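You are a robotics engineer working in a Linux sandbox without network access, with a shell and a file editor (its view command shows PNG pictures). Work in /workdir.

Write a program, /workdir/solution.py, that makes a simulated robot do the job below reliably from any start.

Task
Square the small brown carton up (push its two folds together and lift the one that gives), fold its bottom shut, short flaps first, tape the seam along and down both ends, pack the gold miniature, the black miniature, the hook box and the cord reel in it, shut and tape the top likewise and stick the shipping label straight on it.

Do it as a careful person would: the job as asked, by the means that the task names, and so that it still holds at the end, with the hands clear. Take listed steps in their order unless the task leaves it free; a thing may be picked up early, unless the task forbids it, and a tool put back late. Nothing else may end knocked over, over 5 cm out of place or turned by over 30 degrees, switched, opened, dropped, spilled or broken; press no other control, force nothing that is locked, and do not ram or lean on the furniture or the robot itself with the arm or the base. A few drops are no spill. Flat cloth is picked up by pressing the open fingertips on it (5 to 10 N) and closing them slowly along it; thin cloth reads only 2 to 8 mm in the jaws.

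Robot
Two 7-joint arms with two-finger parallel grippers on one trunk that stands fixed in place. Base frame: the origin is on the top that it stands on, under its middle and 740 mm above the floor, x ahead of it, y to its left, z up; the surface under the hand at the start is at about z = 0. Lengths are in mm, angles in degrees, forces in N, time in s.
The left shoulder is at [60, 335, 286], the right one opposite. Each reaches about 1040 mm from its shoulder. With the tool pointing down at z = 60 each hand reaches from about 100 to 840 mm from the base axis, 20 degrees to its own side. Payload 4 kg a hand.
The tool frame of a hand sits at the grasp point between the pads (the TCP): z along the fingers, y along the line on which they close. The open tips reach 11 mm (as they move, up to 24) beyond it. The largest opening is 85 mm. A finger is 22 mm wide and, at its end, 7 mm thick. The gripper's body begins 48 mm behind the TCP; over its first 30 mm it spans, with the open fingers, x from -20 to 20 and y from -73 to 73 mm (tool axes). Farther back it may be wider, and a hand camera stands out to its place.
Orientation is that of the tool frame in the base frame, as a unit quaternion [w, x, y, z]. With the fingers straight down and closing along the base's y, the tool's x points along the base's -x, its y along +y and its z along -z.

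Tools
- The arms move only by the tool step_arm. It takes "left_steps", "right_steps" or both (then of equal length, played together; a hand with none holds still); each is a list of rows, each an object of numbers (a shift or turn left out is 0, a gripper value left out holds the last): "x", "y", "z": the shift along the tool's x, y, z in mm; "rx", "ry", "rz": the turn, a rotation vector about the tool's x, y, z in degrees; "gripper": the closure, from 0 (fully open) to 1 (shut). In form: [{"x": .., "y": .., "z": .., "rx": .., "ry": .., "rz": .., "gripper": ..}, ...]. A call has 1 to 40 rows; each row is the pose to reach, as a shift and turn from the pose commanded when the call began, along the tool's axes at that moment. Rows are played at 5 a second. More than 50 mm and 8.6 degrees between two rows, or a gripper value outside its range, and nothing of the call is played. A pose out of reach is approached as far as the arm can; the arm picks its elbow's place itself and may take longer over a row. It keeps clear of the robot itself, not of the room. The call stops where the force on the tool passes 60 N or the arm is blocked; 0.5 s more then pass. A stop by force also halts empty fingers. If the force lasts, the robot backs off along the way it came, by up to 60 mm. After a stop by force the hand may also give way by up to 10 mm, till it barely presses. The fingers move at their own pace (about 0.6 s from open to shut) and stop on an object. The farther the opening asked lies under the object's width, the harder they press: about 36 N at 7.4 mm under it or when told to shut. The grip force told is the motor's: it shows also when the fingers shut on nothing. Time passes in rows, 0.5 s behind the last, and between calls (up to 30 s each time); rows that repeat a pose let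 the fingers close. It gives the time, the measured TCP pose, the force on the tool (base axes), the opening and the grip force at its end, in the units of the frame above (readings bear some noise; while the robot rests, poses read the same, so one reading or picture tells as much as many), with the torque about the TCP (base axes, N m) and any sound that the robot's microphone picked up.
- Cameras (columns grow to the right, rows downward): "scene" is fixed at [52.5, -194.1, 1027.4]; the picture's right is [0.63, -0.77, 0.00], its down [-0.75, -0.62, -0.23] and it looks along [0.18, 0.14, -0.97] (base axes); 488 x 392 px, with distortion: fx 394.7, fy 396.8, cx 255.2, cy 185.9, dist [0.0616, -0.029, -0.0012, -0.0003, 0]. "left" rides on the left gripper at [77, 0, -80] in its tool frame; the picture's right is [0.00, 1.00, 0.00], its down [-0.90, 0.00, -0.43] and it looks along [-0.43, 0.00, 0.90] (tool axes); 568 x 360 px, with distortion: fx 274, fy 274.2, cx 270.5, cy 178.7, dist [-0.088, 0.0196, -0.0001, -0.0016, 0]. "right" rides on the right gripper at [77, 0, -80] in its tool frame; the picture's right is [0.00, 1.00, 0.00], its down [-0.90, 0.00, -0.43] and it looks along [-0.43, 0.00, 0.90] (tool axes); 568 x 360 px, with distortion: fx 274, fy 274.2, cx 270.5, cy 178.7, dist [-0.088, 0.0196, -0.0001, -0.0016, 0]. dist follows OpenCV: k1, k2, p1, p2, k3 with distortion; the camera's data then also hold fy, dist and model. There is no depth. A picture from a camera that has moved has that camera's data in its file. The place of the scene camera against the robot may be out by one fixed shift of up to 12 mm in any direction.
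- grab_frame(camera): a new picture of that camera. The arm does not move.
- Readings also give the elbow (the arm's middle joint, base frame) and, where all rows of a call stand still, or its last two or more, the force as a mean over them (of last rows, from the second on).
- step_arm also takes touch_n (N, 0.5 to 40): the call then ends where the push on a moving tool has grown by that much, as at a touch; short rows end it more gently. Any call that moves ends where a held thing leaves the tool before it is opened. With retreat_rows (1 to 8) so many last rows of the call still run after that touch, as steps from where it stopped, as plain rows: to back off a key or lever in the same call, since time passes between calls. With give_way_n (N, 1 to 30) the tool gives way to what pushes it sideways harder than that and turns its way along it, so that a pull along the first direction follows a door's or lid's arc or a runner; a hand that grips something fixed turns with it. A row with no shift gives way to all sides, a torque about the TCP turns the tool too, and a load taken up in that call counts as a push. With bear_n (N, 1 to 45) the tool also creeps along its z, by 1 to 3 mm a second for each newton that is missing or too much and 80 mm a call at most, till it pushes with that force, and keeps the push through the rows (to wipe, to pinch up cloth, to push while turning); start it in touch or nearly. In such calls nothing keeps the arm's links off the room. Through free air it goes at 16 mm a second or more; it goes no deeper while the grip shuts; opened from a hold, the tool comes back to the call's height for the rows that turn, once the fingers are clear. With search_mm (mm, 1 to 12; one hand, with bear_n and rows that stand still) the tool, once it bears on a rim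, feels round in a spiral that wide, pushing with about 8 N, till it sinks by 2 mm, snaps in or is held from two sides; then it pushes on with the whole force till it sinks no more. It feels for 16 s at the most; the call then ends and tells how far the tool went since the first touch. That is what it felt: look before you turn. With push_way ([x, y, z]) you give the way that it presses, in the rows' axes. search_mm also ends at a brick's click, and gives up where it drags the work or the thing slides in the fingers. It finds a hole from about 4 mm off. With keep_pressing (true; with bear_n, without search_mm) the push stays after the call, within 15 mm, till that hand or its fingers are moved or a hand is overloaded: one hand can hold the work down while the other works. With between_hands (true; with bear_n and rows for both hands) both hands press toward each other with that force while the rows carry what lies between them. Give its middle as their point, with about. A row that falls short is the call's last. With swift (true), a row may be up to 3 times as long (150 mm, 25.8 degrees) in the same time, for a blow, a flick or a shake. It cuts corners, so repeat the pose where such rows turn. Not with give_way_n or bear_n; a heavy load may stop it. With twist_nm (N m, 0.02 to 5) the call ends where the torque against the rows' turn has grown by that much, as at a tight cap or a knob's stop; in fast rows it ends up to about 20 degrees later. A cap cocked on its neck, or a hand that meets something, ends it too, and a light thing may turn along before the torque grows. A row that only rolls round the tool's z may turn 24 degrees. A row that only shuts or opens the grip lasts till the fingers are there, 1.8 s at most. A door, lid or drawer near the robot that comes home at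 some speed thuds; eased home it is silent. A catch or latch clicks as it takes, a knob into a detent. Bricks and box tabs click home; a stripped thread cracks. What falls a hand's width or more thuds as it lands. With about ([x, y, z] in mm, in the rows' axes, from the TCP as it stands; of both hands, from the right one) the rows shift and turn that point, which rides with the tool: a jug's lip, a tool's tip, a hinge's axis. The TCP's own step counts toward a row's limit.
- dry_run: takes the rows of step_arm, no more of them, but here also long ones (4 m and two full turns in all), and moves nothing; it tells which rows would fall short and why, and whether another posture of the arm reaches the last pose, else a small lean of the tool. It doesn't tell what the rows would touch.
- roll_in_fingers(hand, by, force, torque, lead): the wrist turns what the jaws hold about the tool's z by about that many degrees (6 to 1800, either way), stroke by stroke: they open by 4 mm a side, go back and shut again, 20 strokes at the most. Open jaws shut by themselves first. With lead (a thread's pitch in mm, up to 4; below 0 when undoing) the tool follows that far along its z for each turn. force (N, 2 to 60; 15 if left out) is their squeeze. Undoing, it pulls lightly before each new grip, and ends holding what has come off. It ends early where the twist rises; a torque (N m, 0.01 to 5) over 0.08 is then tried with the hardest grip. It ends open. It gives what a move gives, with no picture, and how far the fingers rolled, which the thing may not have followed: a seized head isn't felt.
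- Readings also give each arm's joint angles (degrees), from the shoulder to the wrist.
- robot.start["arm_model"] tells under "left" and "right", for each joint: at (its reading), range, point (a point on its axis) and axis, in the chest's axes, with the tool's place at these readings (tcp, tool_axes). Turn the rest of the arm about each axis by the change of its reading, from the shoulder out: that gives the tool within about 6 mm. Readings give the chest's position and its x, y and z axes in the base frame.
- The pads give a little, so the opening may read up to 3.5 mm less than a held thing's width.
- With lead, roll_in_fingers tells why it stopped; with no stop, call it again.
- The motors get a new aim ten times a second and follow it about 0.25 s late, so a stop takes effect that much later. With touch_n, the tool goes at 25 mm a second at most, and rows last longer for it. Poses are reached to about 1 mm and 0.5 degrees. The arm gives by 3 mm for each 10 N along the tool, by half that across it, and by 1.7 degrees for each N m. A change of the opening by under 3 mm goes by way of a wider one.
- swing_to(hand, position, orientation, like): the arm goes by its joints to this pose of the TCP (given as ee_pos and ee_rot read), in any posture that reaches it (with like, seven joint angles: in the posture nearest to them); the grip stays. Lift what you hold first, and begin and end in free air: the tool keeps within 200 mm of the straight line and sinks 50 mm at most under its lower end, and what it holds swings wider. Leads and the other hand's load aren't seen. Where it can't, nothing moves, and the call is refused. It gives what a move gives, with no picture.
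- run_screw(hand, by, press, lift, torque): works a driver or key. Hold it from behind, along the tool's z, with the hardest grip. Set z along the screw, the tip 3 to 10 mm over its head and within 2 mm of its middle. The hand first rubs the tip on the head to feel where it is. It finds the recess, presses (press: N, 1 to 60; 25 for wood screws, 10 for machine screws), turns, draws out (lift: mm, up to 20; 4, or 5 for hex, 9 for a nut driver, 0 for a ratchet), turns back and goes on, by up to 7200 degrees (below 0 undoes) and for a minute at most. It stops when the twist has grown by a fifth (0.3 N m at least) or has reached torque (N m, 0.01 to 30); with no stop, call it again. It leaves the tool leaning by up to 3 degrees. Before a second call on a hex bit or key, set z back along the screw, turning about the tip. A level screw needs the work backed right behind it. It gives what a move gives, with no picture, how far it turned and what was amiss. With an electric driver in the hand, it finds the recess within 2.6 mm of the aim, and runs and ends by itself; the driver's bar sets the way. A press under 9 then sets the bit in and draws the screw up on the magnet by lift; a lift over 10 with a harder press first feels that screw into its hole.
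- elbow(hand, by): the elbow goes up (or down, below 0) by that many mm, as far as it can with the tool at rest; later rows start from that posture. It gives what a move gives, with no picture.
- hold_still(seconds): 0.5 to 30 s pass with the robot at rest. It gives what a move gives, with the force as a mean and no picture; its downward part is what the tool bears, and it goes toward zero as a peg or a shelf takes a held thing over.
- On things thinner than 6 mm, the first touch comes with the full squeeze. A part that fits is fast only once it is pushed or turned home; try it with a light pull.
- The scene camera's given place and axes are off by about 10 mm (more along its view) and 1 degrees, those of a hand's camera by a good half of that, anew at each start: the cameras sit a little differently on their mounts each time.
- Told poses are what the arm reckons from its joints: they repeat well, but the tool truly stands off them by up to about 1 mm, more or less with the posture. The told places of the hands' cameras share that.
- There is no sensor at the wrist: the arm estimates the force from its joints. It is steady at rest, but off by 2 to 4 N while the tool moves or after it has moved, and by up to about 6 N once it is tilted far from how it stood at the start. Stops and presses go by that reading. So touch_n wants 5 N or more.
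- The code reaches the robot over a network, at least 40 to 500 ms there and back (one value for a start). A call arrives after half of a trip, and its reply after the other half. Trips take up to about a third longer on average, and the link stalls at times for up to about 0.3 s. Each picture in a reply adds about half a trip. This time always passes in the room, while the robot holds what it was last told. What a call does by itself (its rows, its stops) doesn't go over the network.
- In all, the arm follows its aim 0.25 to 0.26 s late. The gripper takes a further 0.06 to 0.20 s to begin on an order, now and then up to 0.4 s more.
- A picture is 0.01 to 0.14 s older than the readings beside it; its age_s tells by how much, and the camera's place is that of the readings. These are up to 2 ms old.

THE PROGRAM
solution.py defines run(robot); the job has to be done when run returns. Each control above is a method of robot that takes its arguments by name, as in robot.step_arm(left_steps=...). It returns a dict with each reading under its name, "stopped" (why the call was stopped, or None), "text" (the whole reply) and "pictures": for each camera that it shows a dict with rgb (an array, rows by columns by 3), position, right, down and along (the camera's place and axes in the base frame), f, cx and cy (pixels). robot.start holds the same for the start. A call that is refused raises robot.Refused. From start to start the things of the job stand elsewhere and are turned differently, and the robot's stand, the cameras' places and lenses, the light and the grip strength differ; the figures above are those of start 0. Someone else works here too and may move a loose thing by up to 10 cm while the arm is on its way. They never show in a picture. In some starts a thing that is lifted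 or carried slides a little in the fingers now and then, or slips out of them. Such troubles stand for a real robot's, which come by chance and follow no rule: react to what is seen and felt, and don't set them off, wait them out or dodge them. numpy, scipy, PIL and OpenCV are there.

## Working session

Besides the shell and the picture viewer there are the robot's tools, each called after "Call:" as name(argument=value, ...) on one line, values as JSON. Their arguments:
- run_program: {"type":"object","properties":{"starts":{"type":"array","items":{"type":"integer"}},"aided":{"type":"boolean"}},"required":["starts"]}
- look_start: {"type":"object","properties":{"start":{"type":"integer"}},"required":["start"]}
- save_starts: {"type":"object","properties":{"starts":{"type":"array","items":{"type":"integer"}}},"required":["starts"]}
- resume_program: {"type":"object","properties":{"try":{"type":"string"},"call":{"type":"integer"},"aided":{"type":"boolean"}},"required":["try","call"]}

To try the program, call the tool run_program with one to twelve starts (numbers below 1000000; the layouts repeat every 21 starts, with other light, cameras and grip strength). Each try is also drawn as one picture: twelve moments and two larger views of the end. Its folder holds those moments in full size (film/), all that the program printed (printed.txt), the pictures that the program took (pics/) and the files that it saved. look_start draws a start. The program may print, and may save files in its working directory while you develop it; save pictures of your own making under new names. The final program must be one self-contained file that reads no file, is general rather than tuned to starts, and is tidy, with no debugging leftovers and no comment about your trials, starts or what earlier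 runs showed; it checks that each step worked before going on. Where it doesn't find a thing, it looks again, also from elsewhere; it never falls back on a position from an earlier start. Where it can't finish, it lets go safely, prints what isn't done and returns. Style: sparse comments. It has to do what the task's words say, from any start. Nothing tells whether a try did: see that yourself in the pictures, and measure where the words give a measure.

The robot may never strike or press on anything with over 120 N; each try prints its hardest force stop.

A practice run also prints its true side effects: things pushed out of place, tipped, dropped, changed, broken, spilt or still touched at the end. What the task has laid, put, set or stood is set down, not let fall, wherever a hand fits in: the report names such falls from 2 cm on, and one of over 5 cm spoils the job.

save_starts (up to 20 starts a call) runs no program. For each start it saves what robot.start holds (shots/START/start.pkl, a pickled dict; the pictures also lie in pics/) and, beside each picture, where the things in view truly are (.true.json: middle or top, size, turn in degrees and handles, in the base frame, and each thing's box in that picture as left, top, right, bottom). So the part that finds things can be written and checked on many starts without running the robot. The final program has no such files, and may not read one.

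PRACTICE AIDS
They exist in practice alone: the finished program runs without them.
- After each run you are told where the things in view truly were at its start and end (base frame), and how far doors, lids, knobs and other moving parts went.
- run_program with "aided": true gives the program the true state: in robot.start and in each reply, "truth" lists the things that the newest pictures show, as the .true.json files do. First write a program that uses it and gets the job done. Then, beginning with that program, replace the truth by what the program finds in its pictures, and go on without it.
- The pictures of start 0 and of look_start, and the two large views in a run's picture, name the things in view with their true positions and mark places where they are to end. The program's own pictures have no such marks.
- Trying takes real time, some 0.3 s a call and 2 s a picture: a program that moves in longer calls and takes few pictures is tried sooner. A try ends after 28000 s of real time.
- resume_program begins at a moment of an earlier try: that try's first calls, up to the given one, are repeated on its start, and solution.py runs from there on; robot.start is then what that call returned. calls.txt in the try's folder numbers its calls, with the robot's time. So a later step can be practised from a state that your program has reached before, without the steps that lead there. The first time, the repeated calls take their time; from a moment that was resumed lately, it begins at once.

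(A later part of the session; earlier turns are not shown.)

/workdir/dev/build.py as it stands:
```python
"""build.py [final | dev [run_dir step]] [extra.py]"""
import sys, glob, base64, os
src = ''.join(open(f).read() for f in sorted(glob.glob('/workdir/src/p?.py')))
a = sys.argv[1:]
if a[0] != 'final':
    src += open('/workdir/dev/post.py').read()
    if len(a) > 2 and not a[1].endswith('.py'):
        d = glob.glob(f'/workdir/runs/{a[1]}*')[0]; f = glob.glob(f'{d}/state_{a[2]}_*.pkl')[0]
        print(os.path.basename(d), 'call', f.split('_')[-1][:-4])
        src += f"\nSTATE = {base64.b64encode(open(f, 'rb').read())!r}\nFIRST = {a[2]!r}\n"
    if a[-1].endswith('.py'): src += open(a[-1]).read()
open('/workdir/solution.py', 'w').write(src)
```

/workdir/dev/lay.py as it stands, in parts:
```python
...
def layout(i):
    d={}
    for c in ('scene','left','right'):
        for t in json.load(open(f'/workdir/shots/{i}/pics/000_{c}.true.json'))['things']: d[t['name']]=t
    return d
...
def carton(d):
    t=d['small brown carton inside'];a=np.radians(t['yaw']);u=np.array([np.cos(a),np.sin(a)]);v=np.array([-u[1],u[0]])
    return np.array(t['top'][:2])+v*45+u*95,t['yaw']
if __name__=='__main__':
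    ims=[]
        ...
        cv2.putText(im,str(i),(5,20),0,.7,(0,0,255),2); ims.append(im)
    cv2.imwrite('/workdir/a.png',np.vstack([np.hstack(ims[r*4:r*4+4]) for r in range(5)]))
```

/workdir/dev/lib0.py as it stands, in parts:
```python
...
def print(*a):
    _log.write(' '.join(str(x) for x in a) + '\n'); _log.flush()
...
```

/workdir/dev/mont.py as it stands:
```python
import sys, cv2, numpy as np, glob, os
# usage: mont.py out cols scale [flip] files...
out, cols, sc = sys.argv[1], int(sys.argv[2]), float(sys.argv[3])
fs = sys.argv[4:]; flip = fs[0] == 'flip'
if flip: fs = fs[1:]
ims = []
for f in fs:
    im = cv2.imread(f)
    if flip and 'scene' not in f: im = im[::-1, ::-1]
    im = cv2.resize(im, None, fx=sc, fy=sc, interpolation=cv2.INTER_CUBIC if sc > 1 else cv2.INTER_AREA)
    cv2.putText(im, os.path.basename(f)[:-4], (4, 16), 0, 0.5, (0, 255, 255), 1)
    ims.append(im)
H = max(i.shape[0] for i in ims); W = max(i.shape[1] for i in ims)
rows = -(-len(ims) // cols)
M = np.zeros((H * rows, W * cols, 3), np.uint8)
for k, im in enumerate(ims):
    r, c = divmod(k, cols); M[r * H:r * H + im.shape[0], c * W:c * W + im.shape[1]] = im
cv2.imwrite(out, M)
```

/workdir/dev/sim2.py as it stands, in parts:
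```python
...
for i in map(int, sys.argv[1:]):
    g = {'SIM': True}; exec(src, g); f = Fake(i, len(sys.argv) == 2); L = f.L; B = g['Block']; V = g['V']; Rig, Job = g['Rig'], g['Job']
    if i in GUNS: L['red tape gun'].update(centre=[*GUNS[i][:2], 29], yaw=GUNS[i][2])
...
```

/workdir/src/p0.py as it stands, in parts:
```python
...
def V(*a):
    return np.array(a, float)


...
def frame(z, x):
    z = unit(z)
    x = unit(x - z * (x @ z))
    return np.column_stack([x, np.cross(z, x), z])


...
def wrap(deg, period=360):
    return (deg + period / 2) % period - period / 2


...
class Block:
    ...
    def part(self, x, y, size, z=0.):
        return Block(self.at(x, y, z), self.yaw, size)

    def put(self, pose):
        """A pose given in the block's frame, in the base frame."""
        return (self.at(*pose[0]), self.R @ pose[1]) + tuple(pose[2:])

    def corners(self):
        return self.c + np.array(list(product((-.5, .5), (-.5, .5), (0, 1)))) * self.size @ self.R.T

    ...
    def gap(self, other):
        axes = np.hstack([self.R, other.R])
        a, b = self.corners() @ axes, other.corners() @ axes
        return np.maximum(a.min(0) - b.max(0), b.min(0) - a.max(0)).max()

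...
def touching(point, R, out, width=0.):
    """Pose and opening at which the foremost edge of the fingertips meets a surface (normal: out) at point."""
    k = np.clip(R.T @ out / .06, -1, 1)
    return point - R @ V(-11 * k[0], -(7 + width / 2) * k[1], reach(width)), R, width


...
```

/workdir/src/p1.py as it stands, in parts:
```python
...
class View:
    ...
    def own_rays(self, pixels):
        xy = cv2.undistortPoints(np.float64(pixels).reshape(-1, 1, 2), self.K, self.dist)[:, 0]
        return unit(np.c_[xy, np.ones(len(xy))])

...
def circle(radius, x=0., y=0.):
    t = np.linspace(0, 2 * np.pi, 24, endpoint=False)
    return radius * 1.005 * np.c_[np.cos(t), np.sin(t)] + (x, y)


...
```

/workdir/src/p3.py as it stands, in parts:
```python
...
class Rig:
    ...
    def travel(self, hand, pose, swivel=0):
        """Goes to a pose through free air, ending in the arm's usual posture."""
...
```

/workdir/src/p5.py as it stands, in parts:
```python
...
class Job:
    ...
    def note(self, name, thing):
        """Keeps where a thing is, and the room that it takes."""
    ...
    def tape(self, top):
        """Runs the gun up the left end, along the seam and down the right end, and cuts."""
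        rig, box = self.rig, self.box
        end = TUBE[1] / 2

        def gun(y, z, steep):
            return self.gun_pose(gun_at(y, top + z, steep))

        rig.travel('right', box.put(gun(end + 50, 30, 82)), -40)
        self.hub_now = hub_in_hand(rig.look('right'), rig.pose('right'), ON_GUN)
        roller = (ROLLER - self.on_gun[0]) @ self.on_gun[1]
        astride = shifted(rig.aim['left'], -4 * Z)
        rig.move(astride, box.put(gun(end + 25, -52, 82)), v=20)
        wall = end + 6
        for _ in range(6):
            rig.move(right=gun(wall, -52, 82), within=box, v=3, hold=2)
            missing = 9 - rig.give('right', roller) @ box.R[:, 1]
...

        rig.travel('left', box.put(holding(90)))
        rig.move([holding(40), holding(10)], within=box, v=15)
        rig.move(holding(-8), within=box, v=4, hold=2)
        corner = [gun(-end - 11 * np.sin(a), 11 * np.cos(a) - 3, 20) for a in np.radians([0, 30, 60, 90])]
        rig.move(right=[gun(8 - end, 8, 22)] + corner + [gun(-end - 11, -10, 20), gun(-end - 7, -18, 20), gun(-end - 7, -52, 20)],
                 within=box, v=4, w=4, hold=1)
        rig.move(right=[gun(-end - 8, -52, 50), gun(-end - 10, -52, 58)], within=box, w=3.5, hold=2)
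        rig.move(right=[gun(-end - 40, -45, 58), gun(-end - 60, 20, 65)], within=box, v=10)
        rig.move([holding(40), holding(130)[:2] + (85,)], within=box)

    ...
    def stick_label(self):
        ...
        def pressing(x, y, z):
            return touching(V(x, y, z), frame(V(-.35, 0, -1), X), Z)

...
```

```bash
cd /workdir; nproc; for i in 0 1 2 3 4 5 6 7 9 10 11 12 13 14 15 16 17 18 19; do echo $i; done | xargs -P 8 -I{} sh -c 'mkdir -p /tmp/s{}; sed "s#os.chdir(./tmp.)#os.chdir(\"/tmp/s{}\")#; s#len(sys.argv) == 2#False#" dev/sim2.py > /tmp/s{}/sim2.py; OMP_NUM_THREADS=1 python3 /tmp/s{}/sim2.py {} > /tmp/s{}/out.txt 2>&1'; for i in 0 1 2 3 4 5 6 7 9 10 11 12 13 14 15 16 17 18 19; do cat /tmp/s$i/out.txt | sed 's/array//; s/np.float64//' | cut -c1-600; done
```

```text
2
0 906s cpu 61  (([186., -115., 0.]), -29.9, (-5.2)) drag1033:r.finger/tape gun=-1 drag1034:r.knuckle/tape gun=-19 drag1043:r.self=-4 square1065:r.self=-3 square1070:r.body/label=-4 square1070:r.knuckle/feeder=8 square1071:r.knuckle/label=-8 stand1082:r.self=5 fold_long_flaps1169:arms camera/knuckle=4 turn_over1284:r.elbow/rwall=2 turn_over1288:r.knuckle/label=9 fold_long_flaps1167:l.forearm/mast=6 tape1246:r.elbow/rwall=-6 stick_label1424:r.q4=4
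1 896s cpu 53  (([215.5, -84.8, 0.]), -35.2, (4.1)) square1070:r.body/label=6 square1071:r.knuckle/label=9 stand1094:l.camera/leaflet=5 fold_long_flaps1169:arms camera/knuckle=4 turn_over1284:r.elbow/rwall=0 turn_over1288:r.knuckle/label=8 turn_over1288:r.finger/label=7 fold_long_flaps1167:l.forearm/mast=8 tape1236:l.wrist/mast=9 tape1246:r.elbow/rwall=-7 stick_label1424:r.q4=3
2 879s cpu 55  (([181.5, -124.1, 0.]), -27.7, (-4.8)) drag1034:r.knuckle/tape gun=8 drag1043:r.self=0 square1057:l.knuckle/black miniature=-13 square1065:r.self=1 square1070:r.body/label=-3 square1071:r.knuckle/label=-2 stand1082:r.self=0 stand1092:l.bump/gold miniature=-5 fold_long_flaps1169:arms camera/knuckle=4 turn_over1284:r.elbow/rwall=6 turn_over1288:r.knuckle/label=8 turn_over1288:r.finger/label=7 fold_long_flaps1167:l.forearm/mast=9 tape1246:r.elbow/rwall=-6 stick_label1424:r.q4=5
TROUBLE square the carton up a place is out of reach of the right hand
3 78s cpu 2
TROUBLE pack it neither hand can get at the hook box
4 524s cpu 35  (([179.1, -143.2, 0.]), -24.5, (-3.6)) drag1041:l.knuckle/hook box=9 drag1043:l.finger/board=-9 drag1043:l.finger/hook box=-6 square1057:l.finger/hook box=-9 square1055:l.finger/board=-11 square1058:l.knuckle/hook box=-6 square1070:r.body/label=4 square1071:r.knuckle/label=7 stand1082:r.self=-0 fold_long_flaps1169:arms camera/knuckle=4 turn_over1288:r.knuckle/label=8 turn_over1288:r.finger/label=7
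5 900s cpu 49  (([201.7, -141.6, 0.]), -29.4, (3.4)) drag1034:r.knuckle/tape gun=8 drag1041:l.knuckle/gold miniature=-6 drag1041:l.finger/board=9 square1070:r.body/label=4 square1071:r.knuckle/label=2 stand1082:r.self=8 fold_long_flaps1169:arms camera/knuckle=4 tape1246:r.elbow/rwall=-10 stick_label1424:r.q4=5
6 887s cpu 53  (([200.4, -109.6, 0.]), -28.0, (5.3)) approach*947*:arms wrist/camera=-0 drag1033:r.finger/tape gun=2 drag1034:r.knuckle/tape gun=-23 square1057:l.knuckle/gold miniature=10 square1070:r.knuckle/label=8 square1070:r.body/label=8 fold_long_flaps1169:arms camera/knuckle=4 turn_over1284:r.elbow/rwall=-0 fold_long_flaps1167:l.forearm/mast=9 tape1236:l.wrist/mast=8 tape1246:r.elbow/rwall=-7 stick_label1424:r.q4=3
7 894s cpu 61  (([193.3, -171.5, 0.]), -30.5, (-6.9)) drag1033:r.finger/tape gun=-5 drag1034:r.knuckle/tape gun=-9 square1070:r.body/label=3 square1071:r.knuckle/label=8 stand1082:r.self=-5 fold_long_flaps1169:arms camera/knuckle=4 tape1246:r.elbow/rwall=-10 stick_label1424:r.q4=5
9 893s cpu 53  (([202.7, -128.3, 0.]), -30.4, (7.5)) drag1034:r.knuckle/tape gun=8 stand1094:l.bump/black miniature=8 fold_long_flaps1169:arms camera/knuckle=4 tape1246:r.elbow/rwall=-10 stick_label1424:r.q4=5
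k (most recent call last):
  File "<string>", line 1539, in run
  File "<string>", line 993, in survey
  File "<string>", line 930, in seek
  File "/tmp/s10/sim2.py", line 18, in <lambda>
    g['find_board'] = lambda *a: blk('order board', 0, g['BOARD']); g['find_item'] = lambda v, n, *a: blk(n, 11, g['ITEMS'][n][1])
                                 ~~~^^^^^^^^^^^^^^^^^^^^^^^^^^^^^^
  File "/tmp/s10/sim2.py", line 11, in <lambda>
    blk = lambda n, z, size, dy=0: B((*L[n]['centre'][:2], z), g['wrap'](L[n]['yaw'] + dy), size)
                                       ~^^^
KeyError: 'order board'

10 74s cpu 2
11 878s cpu 55  (([181.1, -174.8, 0.]), -29.8, (-16.1)) survey974:l.wrist/cabinet=0 survey*978*:l.wrist/cabinet=0 drag1033:r.knuckle/label=4 drag1034:l.knuckle/black miniature=5 drag1041:l.knuckle/gold miniature=-31 drag1041:l.finger/board=-4 square1057:l.knuckle/gold miniature=3 square1070:r.body/label=2 square1071:r.knuckle/label=7 stand1082:r.self=-14 fold_long_flaps1169:arms camera/knuckle=4 turn_over1284:r.elbow/rwall=5 turn_over1288:r.knuckle/label=10 tape1246:r.elbow/rwall=-8 stick_label1424:r.q4=4
12 893s cpu 48  (([203.3, -117. , 0.]), -29.9, (12.0)) drag1034:r.knuckle/tape gun=8 fold_long_flaps1169:arms camera/knuckle=4 tape1246:r.elbow/rwall=-10 stick_label1424:r.q4=5
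13 888s cpu 47  (([188.1, -140.7, 0.]), -24.6, (5.4)) drag1034:l.knuckle/gold miniature=4 drag1034:r.knuckle/tape gun=8 square1070:r.body/label=7 square1071:r.knuckle/label=8 stand1082:r.self=8 fold_long_flaps1169:arms camera/knuckle=4 tape1246:r.elbow/rwall=-10 stick_label1424:r.q4=5
TROUBLE shut and tape the bottom a place is out of reach of the right hand
14 269s cpu 21  (([197.8, -82.8, 0.]), -31.9, (-11.0)) approach*947*:r.self=-17 drag1034:r.knuckle/tape gun=-11 drag1041:r.self=4 drag1043:l.finger/board=9 square1055:l.finger/board=6 square1065:l.knuckle/gold miniature=-8 square1070:r.body/label=-8 square1070:r.knuckle/feeder=10 square1071:r.knuckle/label=-10 stand1094:l.knuckle/gold miniature=8 fold_long_flaps1167:l.wrist/mast=2 fold_long_flaps1169:arms camera/knuckle=4
TROUBLE pack it neither hand can get at the hook box
15 496s cpu 34  (([182.6, -135.3, 0.]), -24.8, (-1.2)) drag1034:r.knuckle/tape gun=-8 square1070:r.body/label=-0 square1071:r.knuckle/label=-4 stand1082:r.self=4 fold_long_flaps1169:arms camera/knuckle=4 turn_over1284:r.elbow/rwall=7 turn_over1288:r.knuckle/label=9
16 898s cpu 46  (([202.4, -119.8, 0.]), -29.4, (11.2)) drag1034:r.knuckle/tape gun=8 drag1043:l.finger/hook box=8 drag1043:l.finger/board=-2 square1055:l.finger/board=4 square1055:l.knuckle/hook box=-7 fold_long_flaps1169:arms camera/knuckle=4 tape1246:r.elbow/rwall=-10 stick_label1424:r.q4=5
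17 885s cpu 44  (([198.9, -104.6, 0.]), -31.2, (1.6)) drag1034:r.knuckle/tape gun=-5 drag1041:r.self=2 square1065:r.self=7 square1070:r.body/label=3 square1071:r.knuckle/label=9 fold_long_flaps1169:arms camera/knuckle=4 turn_over1284:r.elbow/rwall=4 turn_over1288:r.knuckle/label=10 fold_long_flaps1167:l.forearm/mast=10 tape1246:r.elbow/rwall=-7 stick_label1424:r.q4=4
18 887s cpu 43  (([184.2, -147.6, 0.]), -20.3, (-0.5)) drag1034:l.knuckle/black miniature=-5 drag1034:r.knuckle/tape gun=8 square1070:r.body/label=2 square1071:r.knuckle/label=4 fold_long_flaps1169:arms camera/knuckle=4 tape1246:r.elbow/rwall=-10 stick_label1424:r.q4=5
19 904s cpu 31  (([187.4, -110.3, 0.]), -28.4, (-6.7)) drag1034:r.finger/tape gun=-25 drag1034:r.knuckle/tape gun=-30 drag1043:l.knuckle/gold miniature=-9 drag1043:r.self=3 drag1043:l.finger/board=-7 drag1043:l.finger/gold miniature=-3 square1054:l.finger/black miniature=8 square1057:l.finger/board=-7 square1055:l.knuckle/gold miniature=-2 square1058:l.knuckle/black miniature=-2 square1065:r.self=4 stand1092:l.bump/gold miniature=-1 stand1092:l.knuckle/black miniature=10 fold_long_flaps1169:arms camera/knuckle=4 tape1246:r.elbow/rwall=-10 stick_label1424:r.q4=5
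```

```bash
cd /workdir; python3 - <<'E'
s=open('src/p5.py').read()
s=s.replace("rig.travel('right', box.put(gun(end + 50, 30, 82)), -40)","rig.travel('right', box.put(gun(end + 50, 30, 82)), -40 if top > 150 else -20)")
open('src/p5.py','w').write(s)
E
python3 dev/build.py dev && python3 dev/sim2.py 12 > /tmp/v.txt; grep -n "tape:\|label" /tmp/v.txt | tail -58 | cut -c1-150
```

```text
103: 328.2 tape:1237  r[-49,30,-40,99,-13,113,26]
104: 329.1 tape:1237  r[-49,30,-40,99,-13,113,26]
105: 334.8 tape:1242* swing l[66,2,0,106,-8,57,-152]
106: 336.7 tape:1243  l[65,7,0,117,-10,42,-149]
107: 338.8 tape:1244  l[65,8,0,119,-11,38,-148]
108: 347.5 tape:1246  r[-57,53,-38,98,-3,108,43] r.q6=20
109: 348.8 tape:1246  r[-57,53,-38,98,-3,107,43]
110: 352.3 tape:1248  r[-39,25,-39,101,-10,106,12]
111: 355.4 tape:1249  r[-40,19,-38,90,-8,122,8] r.q6=12
112: 357.1 tape:1250  l[66,0,0,100,-8,65,-153]
135: 430.9 turn_over:1286  l[29,29,-5,126,-47,38,-86] r[-11,72,46,141,-59,93,-137] r.knuckle/feeder=18 r.knuckle/label=16
136: 432.6 turn_over:1288  l[26,28,-4,128,-47,39,-83] r[-13,72,47,139,-56,94,-138] r.knuckle/feeder=17 r.knuckle/label=13
228: 675.2 tape:1219* swing r[-17,-9,0,97,0,91,17]
229: 679.3 tape:1219* swing r[32,37,-20,69,-26,101,-47]
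230: 681.0 tape:1223  l[83,30,8,117,54,14,-83] r[29,39,-19,81,-24,90,-38]
231: 683.5 tape:1226  r[28,38,-19,84,-24,89,-36]
232: 686.0 tape:1233  r[28,35,-20,80,-25,95,-39]
233: 690.7 tape:1235  r[20,29,-20,87,-25,95,-31] arms wrist/finger=18
234: 693.8 tape:1236  l[93,-13,-3,143,37,37,-79] l.q4=19
235: 702.5 tape:1237  r[-30,33,-12,106,-12,101,43]
236: 703.4 tape:1237  r[-30,33,-12,106,-12,101,43]
237: 707.9 tape:1242* swing l[66,8,0,118,-11,39,-148] l.q4=19
238: 709.8 tape:1243  l[64,17,-2,126,-16,23,-142]
239: 711.9 tape:1244  l[63,20,-4,127,-17,19,-140]
240: 720.6 tape:1246  r[-42,58,-12,98,-5,99,63]
241: 721.9 tape:1246  r[-42,58,-12,98,-5,99,63]
242: 725.4 tape:1248  r[-19,29,-10,109,-11,93,26]
243: 728.5 tape:1249  r[-19,21,-9,102,-8,107,21]
244: 730.2 tape:1250  l[67,5,1,113,-10,47,-150]
262: 786.9 stick_label:1388* swing r[-36,12,0,89,0,79,36]
263: 790.1 stick_label:1394* swing l[42,14,0,118,-46,17,49]
264: 793.3 stick_label:1394* swing l[78,31,0,115,-47,-27,81]
265: 795.6 stick_label:1395  l[79,51,-3,104,-42,-36,74]
266: 799.1 stick_label:1396  l[77,49,-3,104,-41,-33,75]
267: 801.4 stick_label:1397  l[78,50,-3,104,-42,-34,75]
268: 809.3 stick_label:1398  l[89,34,19,99,-66,-9,98]
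269: 815.2 stick_label:1406  l[-4,68,-90,100,19,55,119]
270: 817.5 stick_label:1408  l[-4,72,-86,102,22,52,121]
271: 823.4 stick_label:1409  l[-8,79,-80,109,28,46,126]
272: 828.2 stick_label:1414* swing r[2,1,0,113,-11,61,-40]
273: 832.9 stick_label:1414* swing r[40,-10,0,137,-22,43,-115]
274: 834.8 stick_label:1416  r[42,3,2,147,-42,22,-92] r.q4=15 arms finger/finger=20
275: 836.9 stick_label:1417  r[41,6,1,149,-51,19,-82] r.q4=13 arms finger/finger=20
276: 838.4 stick_label:1418  l[-7,78,-80,108,28,47,125] arms finger/finger=11
277: 842.7 stick_label:1419  l[-17,77,-82,114,27,50,127] arms finger/finger=14
278: 844.2 stick_label:1420  l[-22,68,-95,111,17,60,123] r[44,-14,3,132,-18,50,-121] r.q4=17
281: 854.3 stick_label:1424  r[45,4,14,152,-52,22,-73] r.q4=10
282: 857.4 stick_label:1425  r[65,8,13,140,-39,22,-108] r.q4=11
283: 860.7 stick_label:1424  r[57,1,22,155,-53,20,-76] r.q4=7
284: 863.8 stick_label:1425  r[76,6,20,142,-39,20,-111] r.q4=8
285: 867.1 stick_label:1424  r[57,6,31,150,-53,26,-67] r.q4=12
286: 870.2 stick_label:1425  r[75,10,29,138,-44,26,-98] r.q4=13
287: 873.7 stick_label:1424  r[77,-1,38,157,-52,18,-80] r.q4=5
288: 876.8 stick_label:1425  r[95,6,36,143,-41,20,-111] r.q4=6
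289: 880.5 stick_label:1424  r[68,9,48,148,-55,31,-61] r.q4=14
290: 883.6 stick_label:1425  r[86,12,46,137,-50,31,-89] r.q4=15
291: 885.1 stick_label:1426  r[95,-20,35,128,2,52,-151]
294:12 892s cpu 11  (array([203.3, -117. , 0.]), -29.9, np.float64(12.0)) drag1034:r.knuckle/tape gun=8 fold_long_flaps1169:arms camera/knuckle=4 stic
```

```bash
cd /workdir; python3 - <<'E'
s=open('src/p5.py').read()
s=s.replace("return touching(V(x, y, z), frame(V(-.35, 0, -1), X), Z)","return touching(V(x, y, z), frame(V(-.2, -.35, -1), X), Z)")
s=s.replace("gun(-end - 60, 20, 65)]","gun(-end - 60, 0, 60)]")
open('src/p5.py','w').write(s)
E
python3 dev/build.py dev && python3 dev/sim2.py 12 12 | head -1
```

```text
12 887s cpu 12  (array([203.3, -117. , 0.]), -29.9, np.float64(12.0)) drag1034:r.knuckle/tape gun=8 fold_long_flaps1169:arms camera/knuckle=4 stick_label1418:arms finger/finger=8
```

Call:
run_program(starts=[12], aided=true)

```text
start 12: the program ran to its end; ended at 184 s after 70 calls; force stops 0; side effects: none; picture: runs/045_start12/film.png
truly, at the start (base frame, mm): gold miniature middle [250.0, 284.0, 51.0], turned 51.0 degrees; small brown carton inside top [70.0, -71.0, 99.0], turned -90.0 degrees; black miniature middle [300.0, 243.0, 51.0], turned 51.0 degrees; hook box middle [415.0, 150.0, 24.0], turned 51.0 degrees; cord reel middle [354.0, 200.0, 30.0], turned 51.0 degrees; shipping label middle [339.0, -346.0, 75.0], turned -90.0 degrees; carton leaflet middle [540.0, -166.0, 133.0], turned -90.0 degrees; order board middle [335.0, 215.0, 6.0], turned 51.0 degrees; label feeder middle [365.0, -346.0, 38.0], turned -90.0 degrees; small brown carton left top flap middle [210.0, -56.0, 9.0], turned to 0.0 degrees (shut 90.0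, open 0.0); small brown carton front top flap middle [214.0, -71.0, 2.0], turned to 0.0 degrees (shut 90.0, open 0.0); blue team shirt middle [654.0, 220.0, 31.0], its own corners (two of the hem, then the upper outer ends) [[686.0, 232.0, 9.0], [660.0, 238.0, 1.0], [596.0, 307.0, 1.0], [681.0, 121.0, 2.0]], the middle of its top edge [610.0, 204.0, 2.0], 21% lying open; small brown carton back top flap middle [214.0, -261.0, 12.0], turned to 0.0 degrees (shut 90.0, open 0.0)
truly, at the end (base frame, mm): small brown carton middle [303.0, 76.0, 29.0], turned -110.0 degrees; gold miniature middle [250.0, 284.0, 51.0], turned 51.0 degrees; small brown carton inside top [253.0, 69.0, 123.0], turned -110.0 degrees; black miniature middle [300.0, 245.0, 51.0], turned 51.0 degrees; hook box middle [415.0, 150.0, 24.0], turned 51.0 degrees; cord reel middle [354.0, 200.0, 30.0], turned 51.0 degrees; shipping label middle [339.0, -346.0, 75.0], turned -90.0 degrees; small brown carton left wall middle [307.0, 87.0, 68.0], turned to 18.8 degrees (shut 90.0, open 0.0); small brown carton back wall middle [239.0, -103.0, 48.0], turned to 161.2 degrees (shut 90.0, open 0.0); small brown carton left bottom flap middle [218.0, 119.0, 67.0], turned to 0.1 degrees (shut 90.0, open 0.0); small brown carton left top flap middle [397.0, 55.0, 67.0], turned to 0.4 degrees (shut 90.0, open 0.0); small brown carton back bottom flap middle [146.0, -69.0, 48.0], turned to 0.0 degrees (shut 90.0, open 0.0); small brown carton back top flap middle [332.0, -136.0, 48.0], turned to -0.3 degrees (shut 90.0, open 0.0); small brown carton front bottom flap middle [210.0, 110.0, 29.0], turned to 0.4 degrees (shut 90.0, open 0.0); small brown carton front top flap middle [396.0, 43.0, 29.0], turned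 to 0.4 degrees (shut 90.0, open 0.0); small brown carton right bottom flap middle [146.0, -81.0, 10.0], turned to 0.9 degrees (shut 90.0, open 0.0)
truly, parts that move: small brown carton left top flap turns from 90 (shut) to 0 (open) degrees: 0 at the start, 0 to 0.4 on the way, 0.4 at the end; small brown carton front top flap turns from 90 (shut) to 0 (open) degrees: 0 at the start, 0 to 0.7 on the way, 0.4 at the end; small brown carton back top flap turns from 90 (shut) to 0 (open) degrees: 0 at the start, -0.3 to 0 on the way, -0.3 at the end; small brown carton back wall turns from 90 (shut) to 0 (open) degrees: 178 at the start, 53 to 178 on the way, 161.2 at the end; small brown carton back bottom flap turns from 90 (shut) to 0 (open) degrees: 0 at the start, 0 to 0 on the way, 0 at the end; small brown carton left wall turns from 90 (shut) to 0 (open) degrees: 2 at the start, 2 to 127 on the way, 18.8 at the end; small brown carton right top flap turns from 90 (shut) to 0 (open) degrees: -0 at the start, -0 to 0.9 on the way, 0.9 at the end; small brown carton right wall turns from 90 (shut) to 0 (open) degrees: 2 at the start, 2 to 127 on the way, 18.8 at the end
TROUBLE stand it up the carton's flaps weren't caught
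```

```bash
cd /workdir; cut -c1-190 runs/045_start12/log.txt | sed -n '12,200p'
```

```text
T W=2 body[115,-71,2]/-90/0 in[70,-71,99]/-90
9 34s survey:978 travel l [320 214 320] d [-0. 0.2 -0.2] F [-2 -1 0] w 85.3 q [-14 -8 2 123 -38 72 102]
10 picture left
T body[115,-71,2]/-90/0 in[70,-71,99]/-90
11 36s survey:978 travel l [341 151 321] d [0.5 0.2 -0.4] F [-1 0 0] w 85.3 q [16 5 -2 102 -17 77 93]
12 picture left
13 40s park:923 travel l [300 470 300] d [0.3 -0.2 0.] F [0 -3 1] w 85.3 q [-24 -3 6 111 0 72 30]
14 42s survey:978 travel r [269 -470 287] d [-0.3 -0.2 -0.3] F [0 0 -2] w 85.3 q [-42 -12 1 122 -8 63 46]
15 picture right
17 49s survey:978 travel r [262 -138 342] d [-0.2 -0.3 -0.3] F [2 -1 -2] w 85.3 q [47 -4 -5 105 8 80 -53]
18 picture right
T W=2 body[115,-71,2]/-90/0 in[70,-71,99]/-90
21 62s survey:978 travel r [328 -371 274] d [-0.4 -0.4 -0.3] F [0 0 0] w 85.3 q [-69 30 0 130 -49 88 164]
22 picture right
T body[115,-71,2]/-90/0 in[70,-71,99]/-90
23 65s survey:978 travel r [275 -316 320] d [0.4 0.1 0.1] F [-1 0 0] w 85.3 q [-43 -8 1 122 -31 84 125]
24 picture right
26 70s survey:978 travel r [310 -161 328] d [-0.3 0.2 0.1] F [1 0 -1] w 85.3 q [4 2 -19 102 -10 80 85]
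27 picture right
T W=2 body[115,-71,2]/-90/0 in[70,-71,99]/-90
= calibrate 633
= find_flat [114.3 -166.1 0.] -0.3 [293. 406. 12.] q [0.33]
note carton [114.3 -166.1 0.] -0.3 [293. 406. 12.]
= find_label [340. -345.4 75.] 0.1 [114. 91. 1.] q [0.2]
note label [340. -345.4 75.] 0.1 [114. 91. 1.]
= find_gun [130.6 -480.5 0.] 5.1 [307. 125. 58.] q [0.0]
note tape gun [130.6 -480.5 0.] 5.1 [307. 125. 58.]
= find_item [352. 200.3 11.] 0.0 [52. 52. 37.] q [0.0]
note cord reel [352. 200.3 11.] 0.0 [52. 52. 37.]
= find_item [246.8 285.4 11.] 51.9 [105. 24. 80.] q [0.0]
note gold miniature [246.8 285.4 11.] 51.9 [105. 24. 80.]
= find_item [414.4 150.9 11.] 51.1 [70. 45. 26.] q [0.0]
note hook box [414.4 150.9 11.] 51.1 [70. 45. 26.]
= find_item [298.3 244.6 11.] 50.9 [105. 24. 80.] q [0.0]
note black miniature [298.3 244.6 11.] 50.9 [105. 24. 80.]
note board [333.9 215.8 0.] 51.1 [130. 270. 11.]
== 1 square the carton up
29 78s approach:947 travel l [163 65 156] d [-0.7 -0.6 -0.2] F [1 1 0] w 85.3 q [49 19 -1 120 -20 56 16]
30 87s approach:947 travel r [171 -394 156] d [-0.1 -0. -0.1] F [1 2 -1] w 85.3 q [-12 19 1 131 8 64 -83]
31 picture left
32 picture right
= find_flat [112.6 -163.3 0.] -1.7 [293. 406. 12.] q [0.54]
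= squaring_place (array([200.5, -120.5, 0.]), -29.2, np.float64(11.0))
33 91s drag:1032 l [164 65 156] d [0.2 -0.6 -0.6] F [0 0 0] w 0.0
33 91s drag:1032 r [171 -394 156] d [-0. -0. -0.1] F [1 2 -1] w 0.0
34 92s drag:1033 l [164 66 49] d [-0.2 0.1 0.3] F [1 2 2] w 0.0
34 92s drag:1033 r [172 -394 48] d [0.4 0.1 -0.3] F [0 4 -2] w 0.0
35 94s drag:1034 l [164 65 26] d [-0.1 -0.3 -0.1] F [1 0 2] w 0.0
35 94s drag:1034 r [171 -394 26] d [-0.4 0.3 0.1] F [2 3 -1] w 0.0
36 96s drag:1037 l [162 52 27] d [-1.5 4.4 0.3] F [2 8 2] w 0.0
36 96s drag:1037 r [172 -380 26] d [0.7 -1.9 0.1] F [1 -6 -1] w 0.0
T W=2 body[114,-70,2]/-90/0 in[70,-70,99]/-90
37 100s drag:1041 l [348 46 27] d [1.7 4.1 0.5] F [3 6 3] w 0.0
37 100s drag:1041 r [147 -335 26] d [-0.8 -1.1 0.1] F [-2 -3 -1] w 0.0
T W=2 body[246,-35,2]/-119/0 in[207,-13,99]/-119
38 103s drag:1043 l [317 47 176] d [0.1 0.2 -0.5] F [1 -1 0] w 44.5
38 103s drag:1043 r [146 -337 25] d [0.1 0.2 -0.4] F [0 2 -1] w 0.0
note carton [200.5 -120.5 0.] -29.2 [293. 406. 12.]
39 picture left
= find_flat [199.5 -120.2 0.] -28.5 [293. 406. 12.] q [0.41]
40 105s square:1054 l [317 47 40] d [0.1 0.3 -0.1] F [0 0 0] w 44.7
41 107s square:1055 TOUCH l [317 47 29] d [0. 0. 0.] F [1 1 2] w 44.5
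42 108s square:1057 l [317 46 30] d [-0.1 -0.6 0.] F [0 0 0] w 44.7
43 111s square:1058 TOUCH l [309 31 30] d [0. 0. 0.] F [0 0 1] w 45.2
T W=2 body[243,-39,2]/-119/0 in[204,-18,99]/-119
44 113s square:1065 l [310 32 30] d [5.6 8.7 0.] F [7 17 4] w 49.7
44 113s square:1065 r [147 -335 26] d [-3.8 -5.8 0.1] F [-9 -18 -1] w 0.0
T W=2 body[245,-35,2]/-119/0 in[206,-14,99]/-119
45 115s square:1067 l [309 33 83] d [2.8 6. 0.2] F [6 11 1] w 48.1
45 115s square:1067 r [149 -331 25] d [-2.7 -3.7 -0.4] F [-6 -10 -2] w 0.0
T W=16 body[246,-33,28]/-119/14 in[195,-32,122]/-119
46 118s square:1067 l [309 33 140] d [2.3 4.4 0.7] F [3 7 2] w 46.8
46 118s square:1067 r [159 -312 25] d [-3.3 -3. -0.5] F [-3 -6 -2] w 0.0
T W=32 body[251,-23,57]/-119/30 in[189,-44,141]/-119
47 124s square:1070 l [310 33 247] d [1.3 1.8 3.1] F [-1 2 6] w 45.5
47 124s square:1070 r [226 -187 27] d [-2.2 -1.7 -1.3] F [-2 -3 -2] w 0.0
T W=84 body[288,42,111]/-119/80 in[203,-20,129]/-119
48 126s square:1071 r [203 -229 278] d [-0.8 -0.4 -0.4] F [0 2 0] w 0.0
T W=80 body[287,42,111]/-119/80 in[203,-21,129]/-119
49 130s square:1073 l [225 -113 206] d [-1.2 1.9 1.4] F [2 -1 3] w 46.0
T W=127 body[246,-33,93]/61/127 in[170,-80,34]/61
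50 134s square:1074 l [290 1 248] d [0.3 2.4 1.1] F [-1 -1 4] w 46.3
T W=91 body[278,23,114]/87/91 in[193,-41,113]/87
note carton [231.7 -62.7 0.] -29.2 [291. 197. 228.]
== 2 stand it up
51 135s stand:1082 r [164 -189 185] d [2.2 -3.5 6.3] F [0 1 1] w 0.0
T W=91 body[278,23,114]/89/91 in[193,-41,113]/89
52 138s stand:1084 l [305 27 307] d [0.7 2.6 -0.1] F [0 -1 1] w 85.3
52 138s stand:1084 r [174 -170 185] d [2.1 -3.8 6.3] F [0 2 0] w 0.0
T W=40 body[318,98,73]/-118/40 in[249,65,147]/-118
54 146s stand:1085 travel l [291 68 165] d [-0.2 0.1 0.1] F [1 0 6] w 85.3 q [-3 63 -2 116 -59 89 133]
55 148s stand:1086 l [275 40 165] d [-0. -0.4 -0.4] F [1 1 2] w 85.3
55 148s stand:1086 r [174 -170 185] d [2.1 -3.8 6.4] F [0 2 0] w 0.0
T W=26 body[310,83,50]/-114/26 in[252,63,137]/-114
56 149s stand:1087 l [272 34 165] d [0.2 0.4 -0.4] F [2 1 2] w 85.3
56 149s stand:1087 r [178 -164 185] d [2.3 -3.6 5.9] F [1 1 0] w 0.0
57 155s stand:1090 l [328 2 168] d [0.1 -0.2 -0.1] F [0 -1 5] w 85.3
57 155s stand:1090 r [233 -195 188] d [1.8 -3.5 6.3] F [1 1 1] w 0.0
T W=24 body[308,78,50]/-113/22 in[260,59,143]/-113
58 157s stand:1092 l [328 3 155] d [-0.2 0.1 0.] F [1 -1 2] w 85.3
58 157s stand:1092 r [233 -195 175] d [2. -3.6 5.9] F [-1 1 0] w 0.0
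T W=19 black miniature[300,245,51]/51/0 body[303,76,29]/-110/14 in[253,69,123]/-110
59 159s stand:1094 l [340 24 158] d [0. -0. 0.3] F [0 -2 2] w 85.3
59 159s stand:1094 r [222 -216 178] d [2.1 -3.7 6.3] F [0 1 0] w 0.0
T W=19 body[303,76,29]/-110/14 in[253,69,123]/-110
60 161s stand:1095 l [354 50 348] d [-0.4 0.2 0.5] F [0 -1 1] w 85.3
60 161s stand:1095 r [208 -241 369] d [3. -2.5 6.7] F [1 1 -1] w 0.0
note carton [231.7 -62.7 0.] 60.8 [197. 228. 291.]
63 167s stand:1103 travel l [278 20 345] d [0.4 0.2 0.3] F [-2 -1 -1] w 85.3 q [53 9 -2 89 0 81 -26]
66 179s stand:1103 travel r [185 -145 345] d [-0.1 0.2 -0.2] F [0 0 -2] w 0.0 q [53 -12 -2 110 0 82 96]
67 180s stand:1104 l [278 20 345] d [0.3 0.3 0.2] F [0 -1 -1] w 68.4
67 180s stand:1104 r [185 -145 345] d [-0.1 0.2 -0.3] F [0 0 -1] w 68.4
68 182s stand:1105 l [278 20 279] d [0.3 -0.2 -0.7] F [0 0 2] w 68.4
68 182s stand:1105 r [185 -145 280] d [0.1 0.2 0.1] F [0 0 -2] w 68.4
69 184s stand:1106 l [278 20 280] d [0.1 -0. 0.2] F [1 -1 1] w 0.0
69 184s stand:1106 r [185 -146 280] d [0.1 0.1 -0.2] F [0 -1 -2] w 0.0
TROUBLE the carton's flaps weren't caught
```

View /workdir/runs/045_start12/film.png

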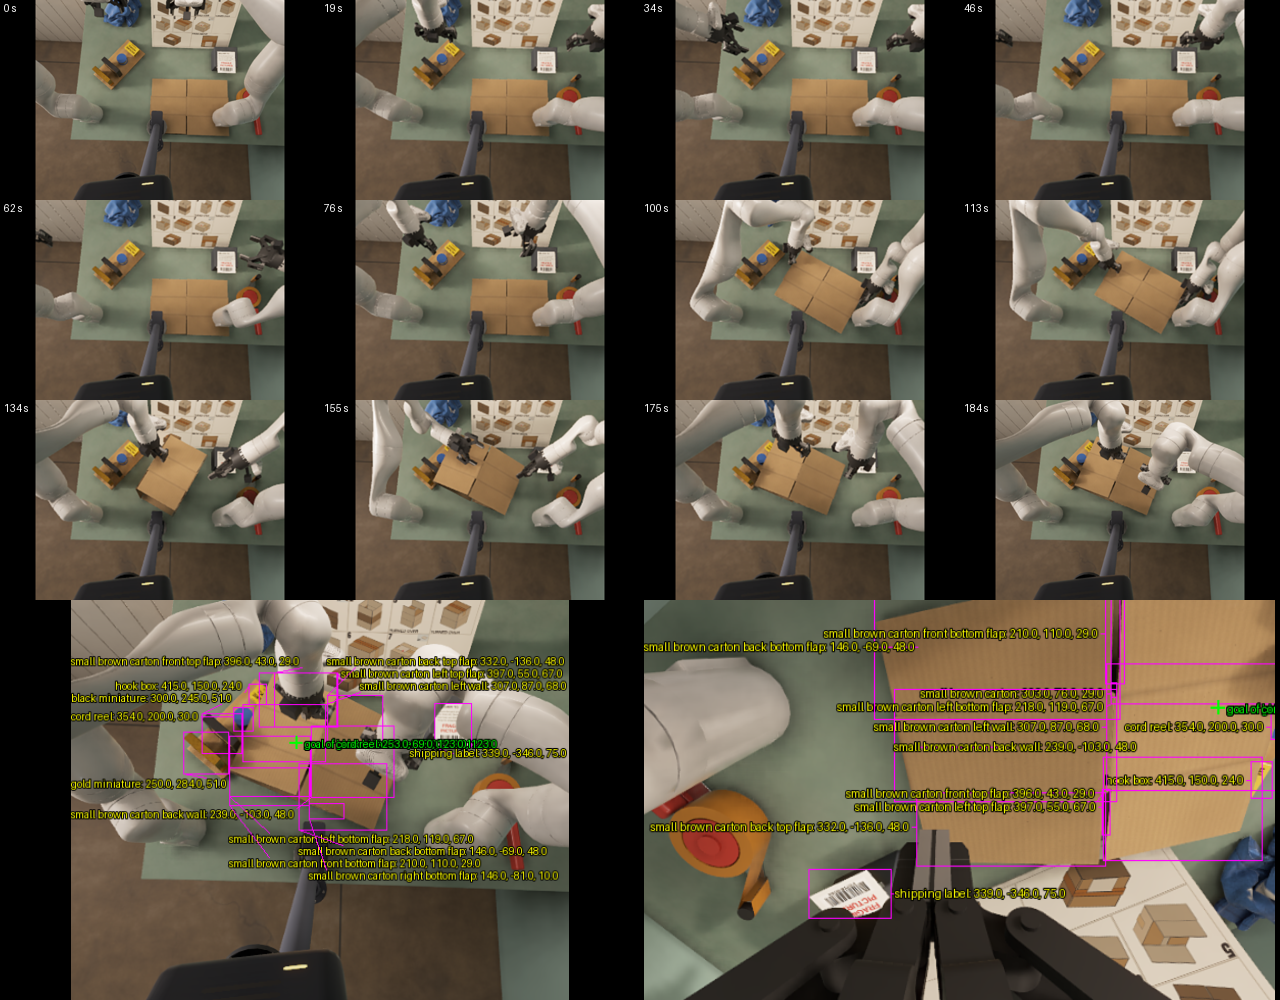

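```bash
cd /workdir; cat dev/lay.py; cat > dev/scene.py <<'E'
"""true layouts as the program's things"""
import sys; sys.path.insert(0, '/workdir/dev')
from lay import layout, carton
GUNS = {0: (138, -496, 6), 10: (200, -533, 1), 14: (203, -459, 2), 3: (146, -528, -5), 7: (125, -512, 0), 5: (130, -481, 5)}
def true_things(g, i):
    L = layout(i); B = g['Block']; wrap = g['wrap']; np = g['np']
    flat = B((*carton(L)[0], 0), carton(L)[1] + 90, g['FLAT'])
    if i in GUNS: x, y, yaw = GUNS[i]
    elif np.linalg.norm(flat.c[:2] - (115, -166)) < 2: x, y, yaw = GUNS[5]
    else:
        x, y, yaw = 130, -440, 0
        while B((x, y, 0), yaw, (307, 125, 58)).gap(flat) < 28: y -= 1
    if 'order board' not in L:
        a, h = L['gold miniature'], L['hook box']; c = np.array(a['centre']) * .484 + np.array(h['centre']) * .516
        L['order board'] = dict(centre=list(c), yaw=a['yaw'])
    blk = lambda n, z, size, dy=0: B((*L[n]['centre'][:2], z), wrap(L[n]['yaw'] + dy), size)
    T = {'carton': flat, 'label': blk('shipping label', 75, g['LABEL'], 90), 'tape gun': B((x, y, 0), yaw, (307, 125, 58)), 'board': blk('order board', 0, g['BOARD'])}
    T.update({n: blk(n, 11, s) for n, (_, s) in g['ITEMS'].items()})
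    return T, [blk('carton leaflet', 0, (0, 0, 0), 90).part(13 * n, 0, (192 - 26 * n, 440, 45), 45 * n) for n in range(6)]
E
cat > dev/t_map.py <<'E'
import sys, glob; sys.path.insert(0, '/workdir/dev')
from scene import *
import cv2, numpy as np
g = {}; exec(''.join(open(f).read() for f in sorted(glob.glob('/workdir/src/p?.py'))), g)
def things(i):
    T, leaf = true_things(g, i)
    class R: things = {}
    job = g['Job'].__new__(g['Job']); job.rig = R(); job.items = {}
    for n, b in T.items(): job.note(n, b)
    job.rig.things['leaflet'] = leaf
    return job
S = .33
def px(P): return np.int32(np.c_[(420 - P[:, 1]) * S, (600 - P[:, 0]) * S])
def draw(im, b, col): cv2.polylines(im, [cv2.convexHull(px(b.corners()))], True, col, 1)
def plot(i):
    im = np.full((int(680 * S), int(1030 * S), 3), 255, np.uint8); job = things(i)
    for n, bl in job.rig.things.items():
        for b in bl[:1] if n == 'leaflet' else bl: draw(im, b, {'carton': (0, 100, 200), 'tape gun': (0, 0, 255)}.get(n, (0, 0, 0)))
    draw(im, g['BRACKET'], (255, 0, 0))
    for s in (1, -1): cv2.circle(im, tuple(map(int, px(np.array([[60, 330 * s]]))[0])), int(48 * S), (255, 0, 0))
    cv2.putText(im, str(i), (4, 16), 0, .6, (0, 0, 0)); cv2.rectangle(im, (0, 0), im.shape[1::-1], (128,) * 3)
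    return im
def sheet(ims, cols=4): cv2.imwrite('/workdir/a.png', np.vstack([np.hstack(ims[k:k + cols]) for k in range(0, len(ims), cols)]))
if __name__ == '__main__': sheet([plot(i) for i in range(20)])
E
python3 dev/t_map.py
```

```text
import json, numpy as np, cv2
def layout(i):
    d={}
    for c in ('scene','left','right'):
        for t in json.load(open(f'/workdir/shots/{i}/pics/000_{c}.true.json'))['things']: d[t['name']]=t
    return d
def rect(c,sz,yaw):
    a=np.radians(yaw);u=np.array([np.cos(a),np.sin(a)]);v=np.array([-u[1],u[0]])
    return np.array([np.array(c[:2])+u*sz[0]/2*i+v*sz[1]/2*j for i,j in((1,1),(1,-1),(-1,-1),(-1,1))])
def carton(d):
    t=d['small brown carton inside'];a=np.radians(t['yaw']);u=np.array([np.cos(a),np.sin(a)]);v=np.array([-u[1],u[0]])
    return np.array(t['top'][:2])+v*45+u*95,t['yaw']
if __name__=='__main__':
    ims=[]
    for i in range(20):
        d=layout(i); im=np.full((300,460,3),255,np.uint8)
        P=lambda p:np.round(np.c_[(420-np.atleast_2d(p)[:,1])*.42,(620-np.atleast_2d(p)[:,0])*.42]).astype(np.int32)
        for g in range(-600,700,100):
            cv2.polylines(im,[P([[g,-700],[g,500]]),P([[-100,g],[700,g]])],False,(235,235,235) if g else (200,200,200))
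        for n in ('order board','carton leaflet','label feeder','gold miniature','black miniature','red tape gun'):
            if n in d: cv2.polylines(im,[P(rect(d[n]['centre'],d[n]['size'],d[n]['yaw']))],True,(0,0,0))
        c,y=carton(d); cv2.polylines(im,[P(rect(c,(410,291),y))],True,(0,100,200),2)
        for p in ((0,0),(60,330),(60,-330)): cv2.circle(im,tuple(P(p)[0].tolist()),21,(200,0,0),1)
        cv2.putText(im,str(i),(5,20),0,.7,(0,0,255),2); ims.append(im)
    cv2.imwrite('/workdir/a.png',np.vstack([np.hstack(ims[r*4:r*4+4]) for r in range(5)]))
```

View /workdir/a.png

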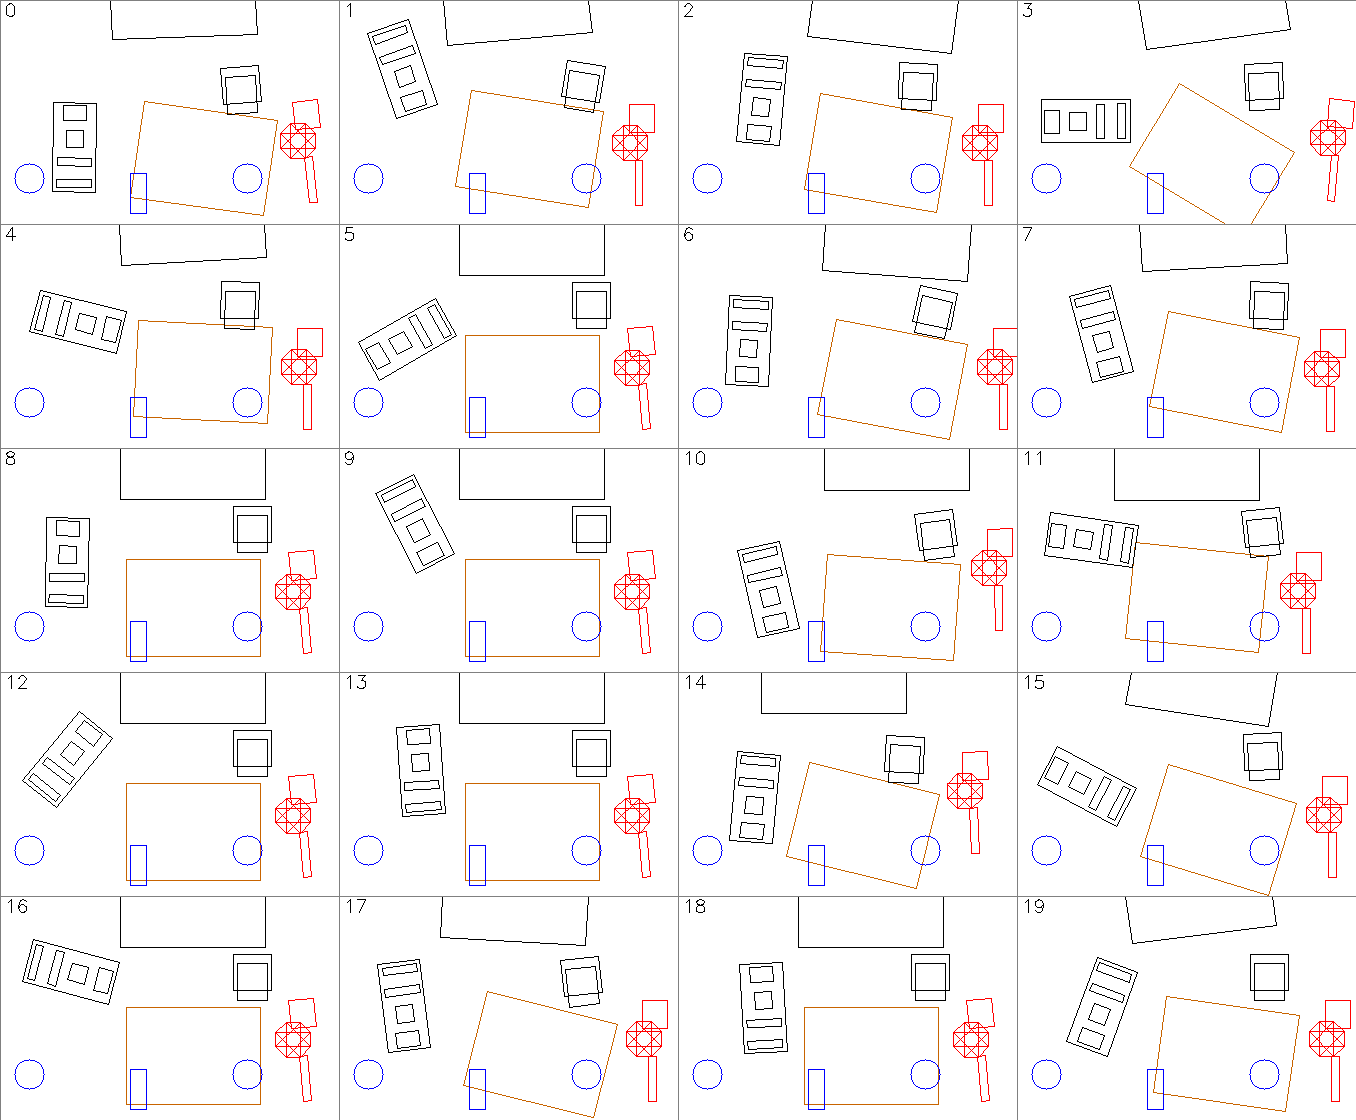

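```bash
cd /workdir; python3 dev/mont.py m0.png 2 1.3 shots/11/pics/000_scene.png shots/11/pics/000_left.png; python3 -c "
import sys; sys.path.insert(0,'dev')
from lay import *
for k,t in layout(11).items():
    if 'carton' in k or 'board' in k: print(k, t.get('centre'), t.get('top'), t.get('size'), t.get('yaw'))"
```

```text
small brown carton inside None [111.0, -27.0, 99.0] [208.0, 178.0] -96.0
carton leaflet [536.0, -96.0, 133.0] None [420.0, 193.0, 265.0] -90.0
order board [320.0, 195.0, 6.0] None [130.0, 270.0, 11.0] 172.0
small brown carton left top flap [251.0, -27.0, 9.0] None None None
small brown carton front top flap [254.0, -42.0, 2.0] None None None
small brown carton back top flap [233.0, -231.0, 12.0] None None None
small brown carton left wall [157.0, -16.0, 9.0] None None None
```

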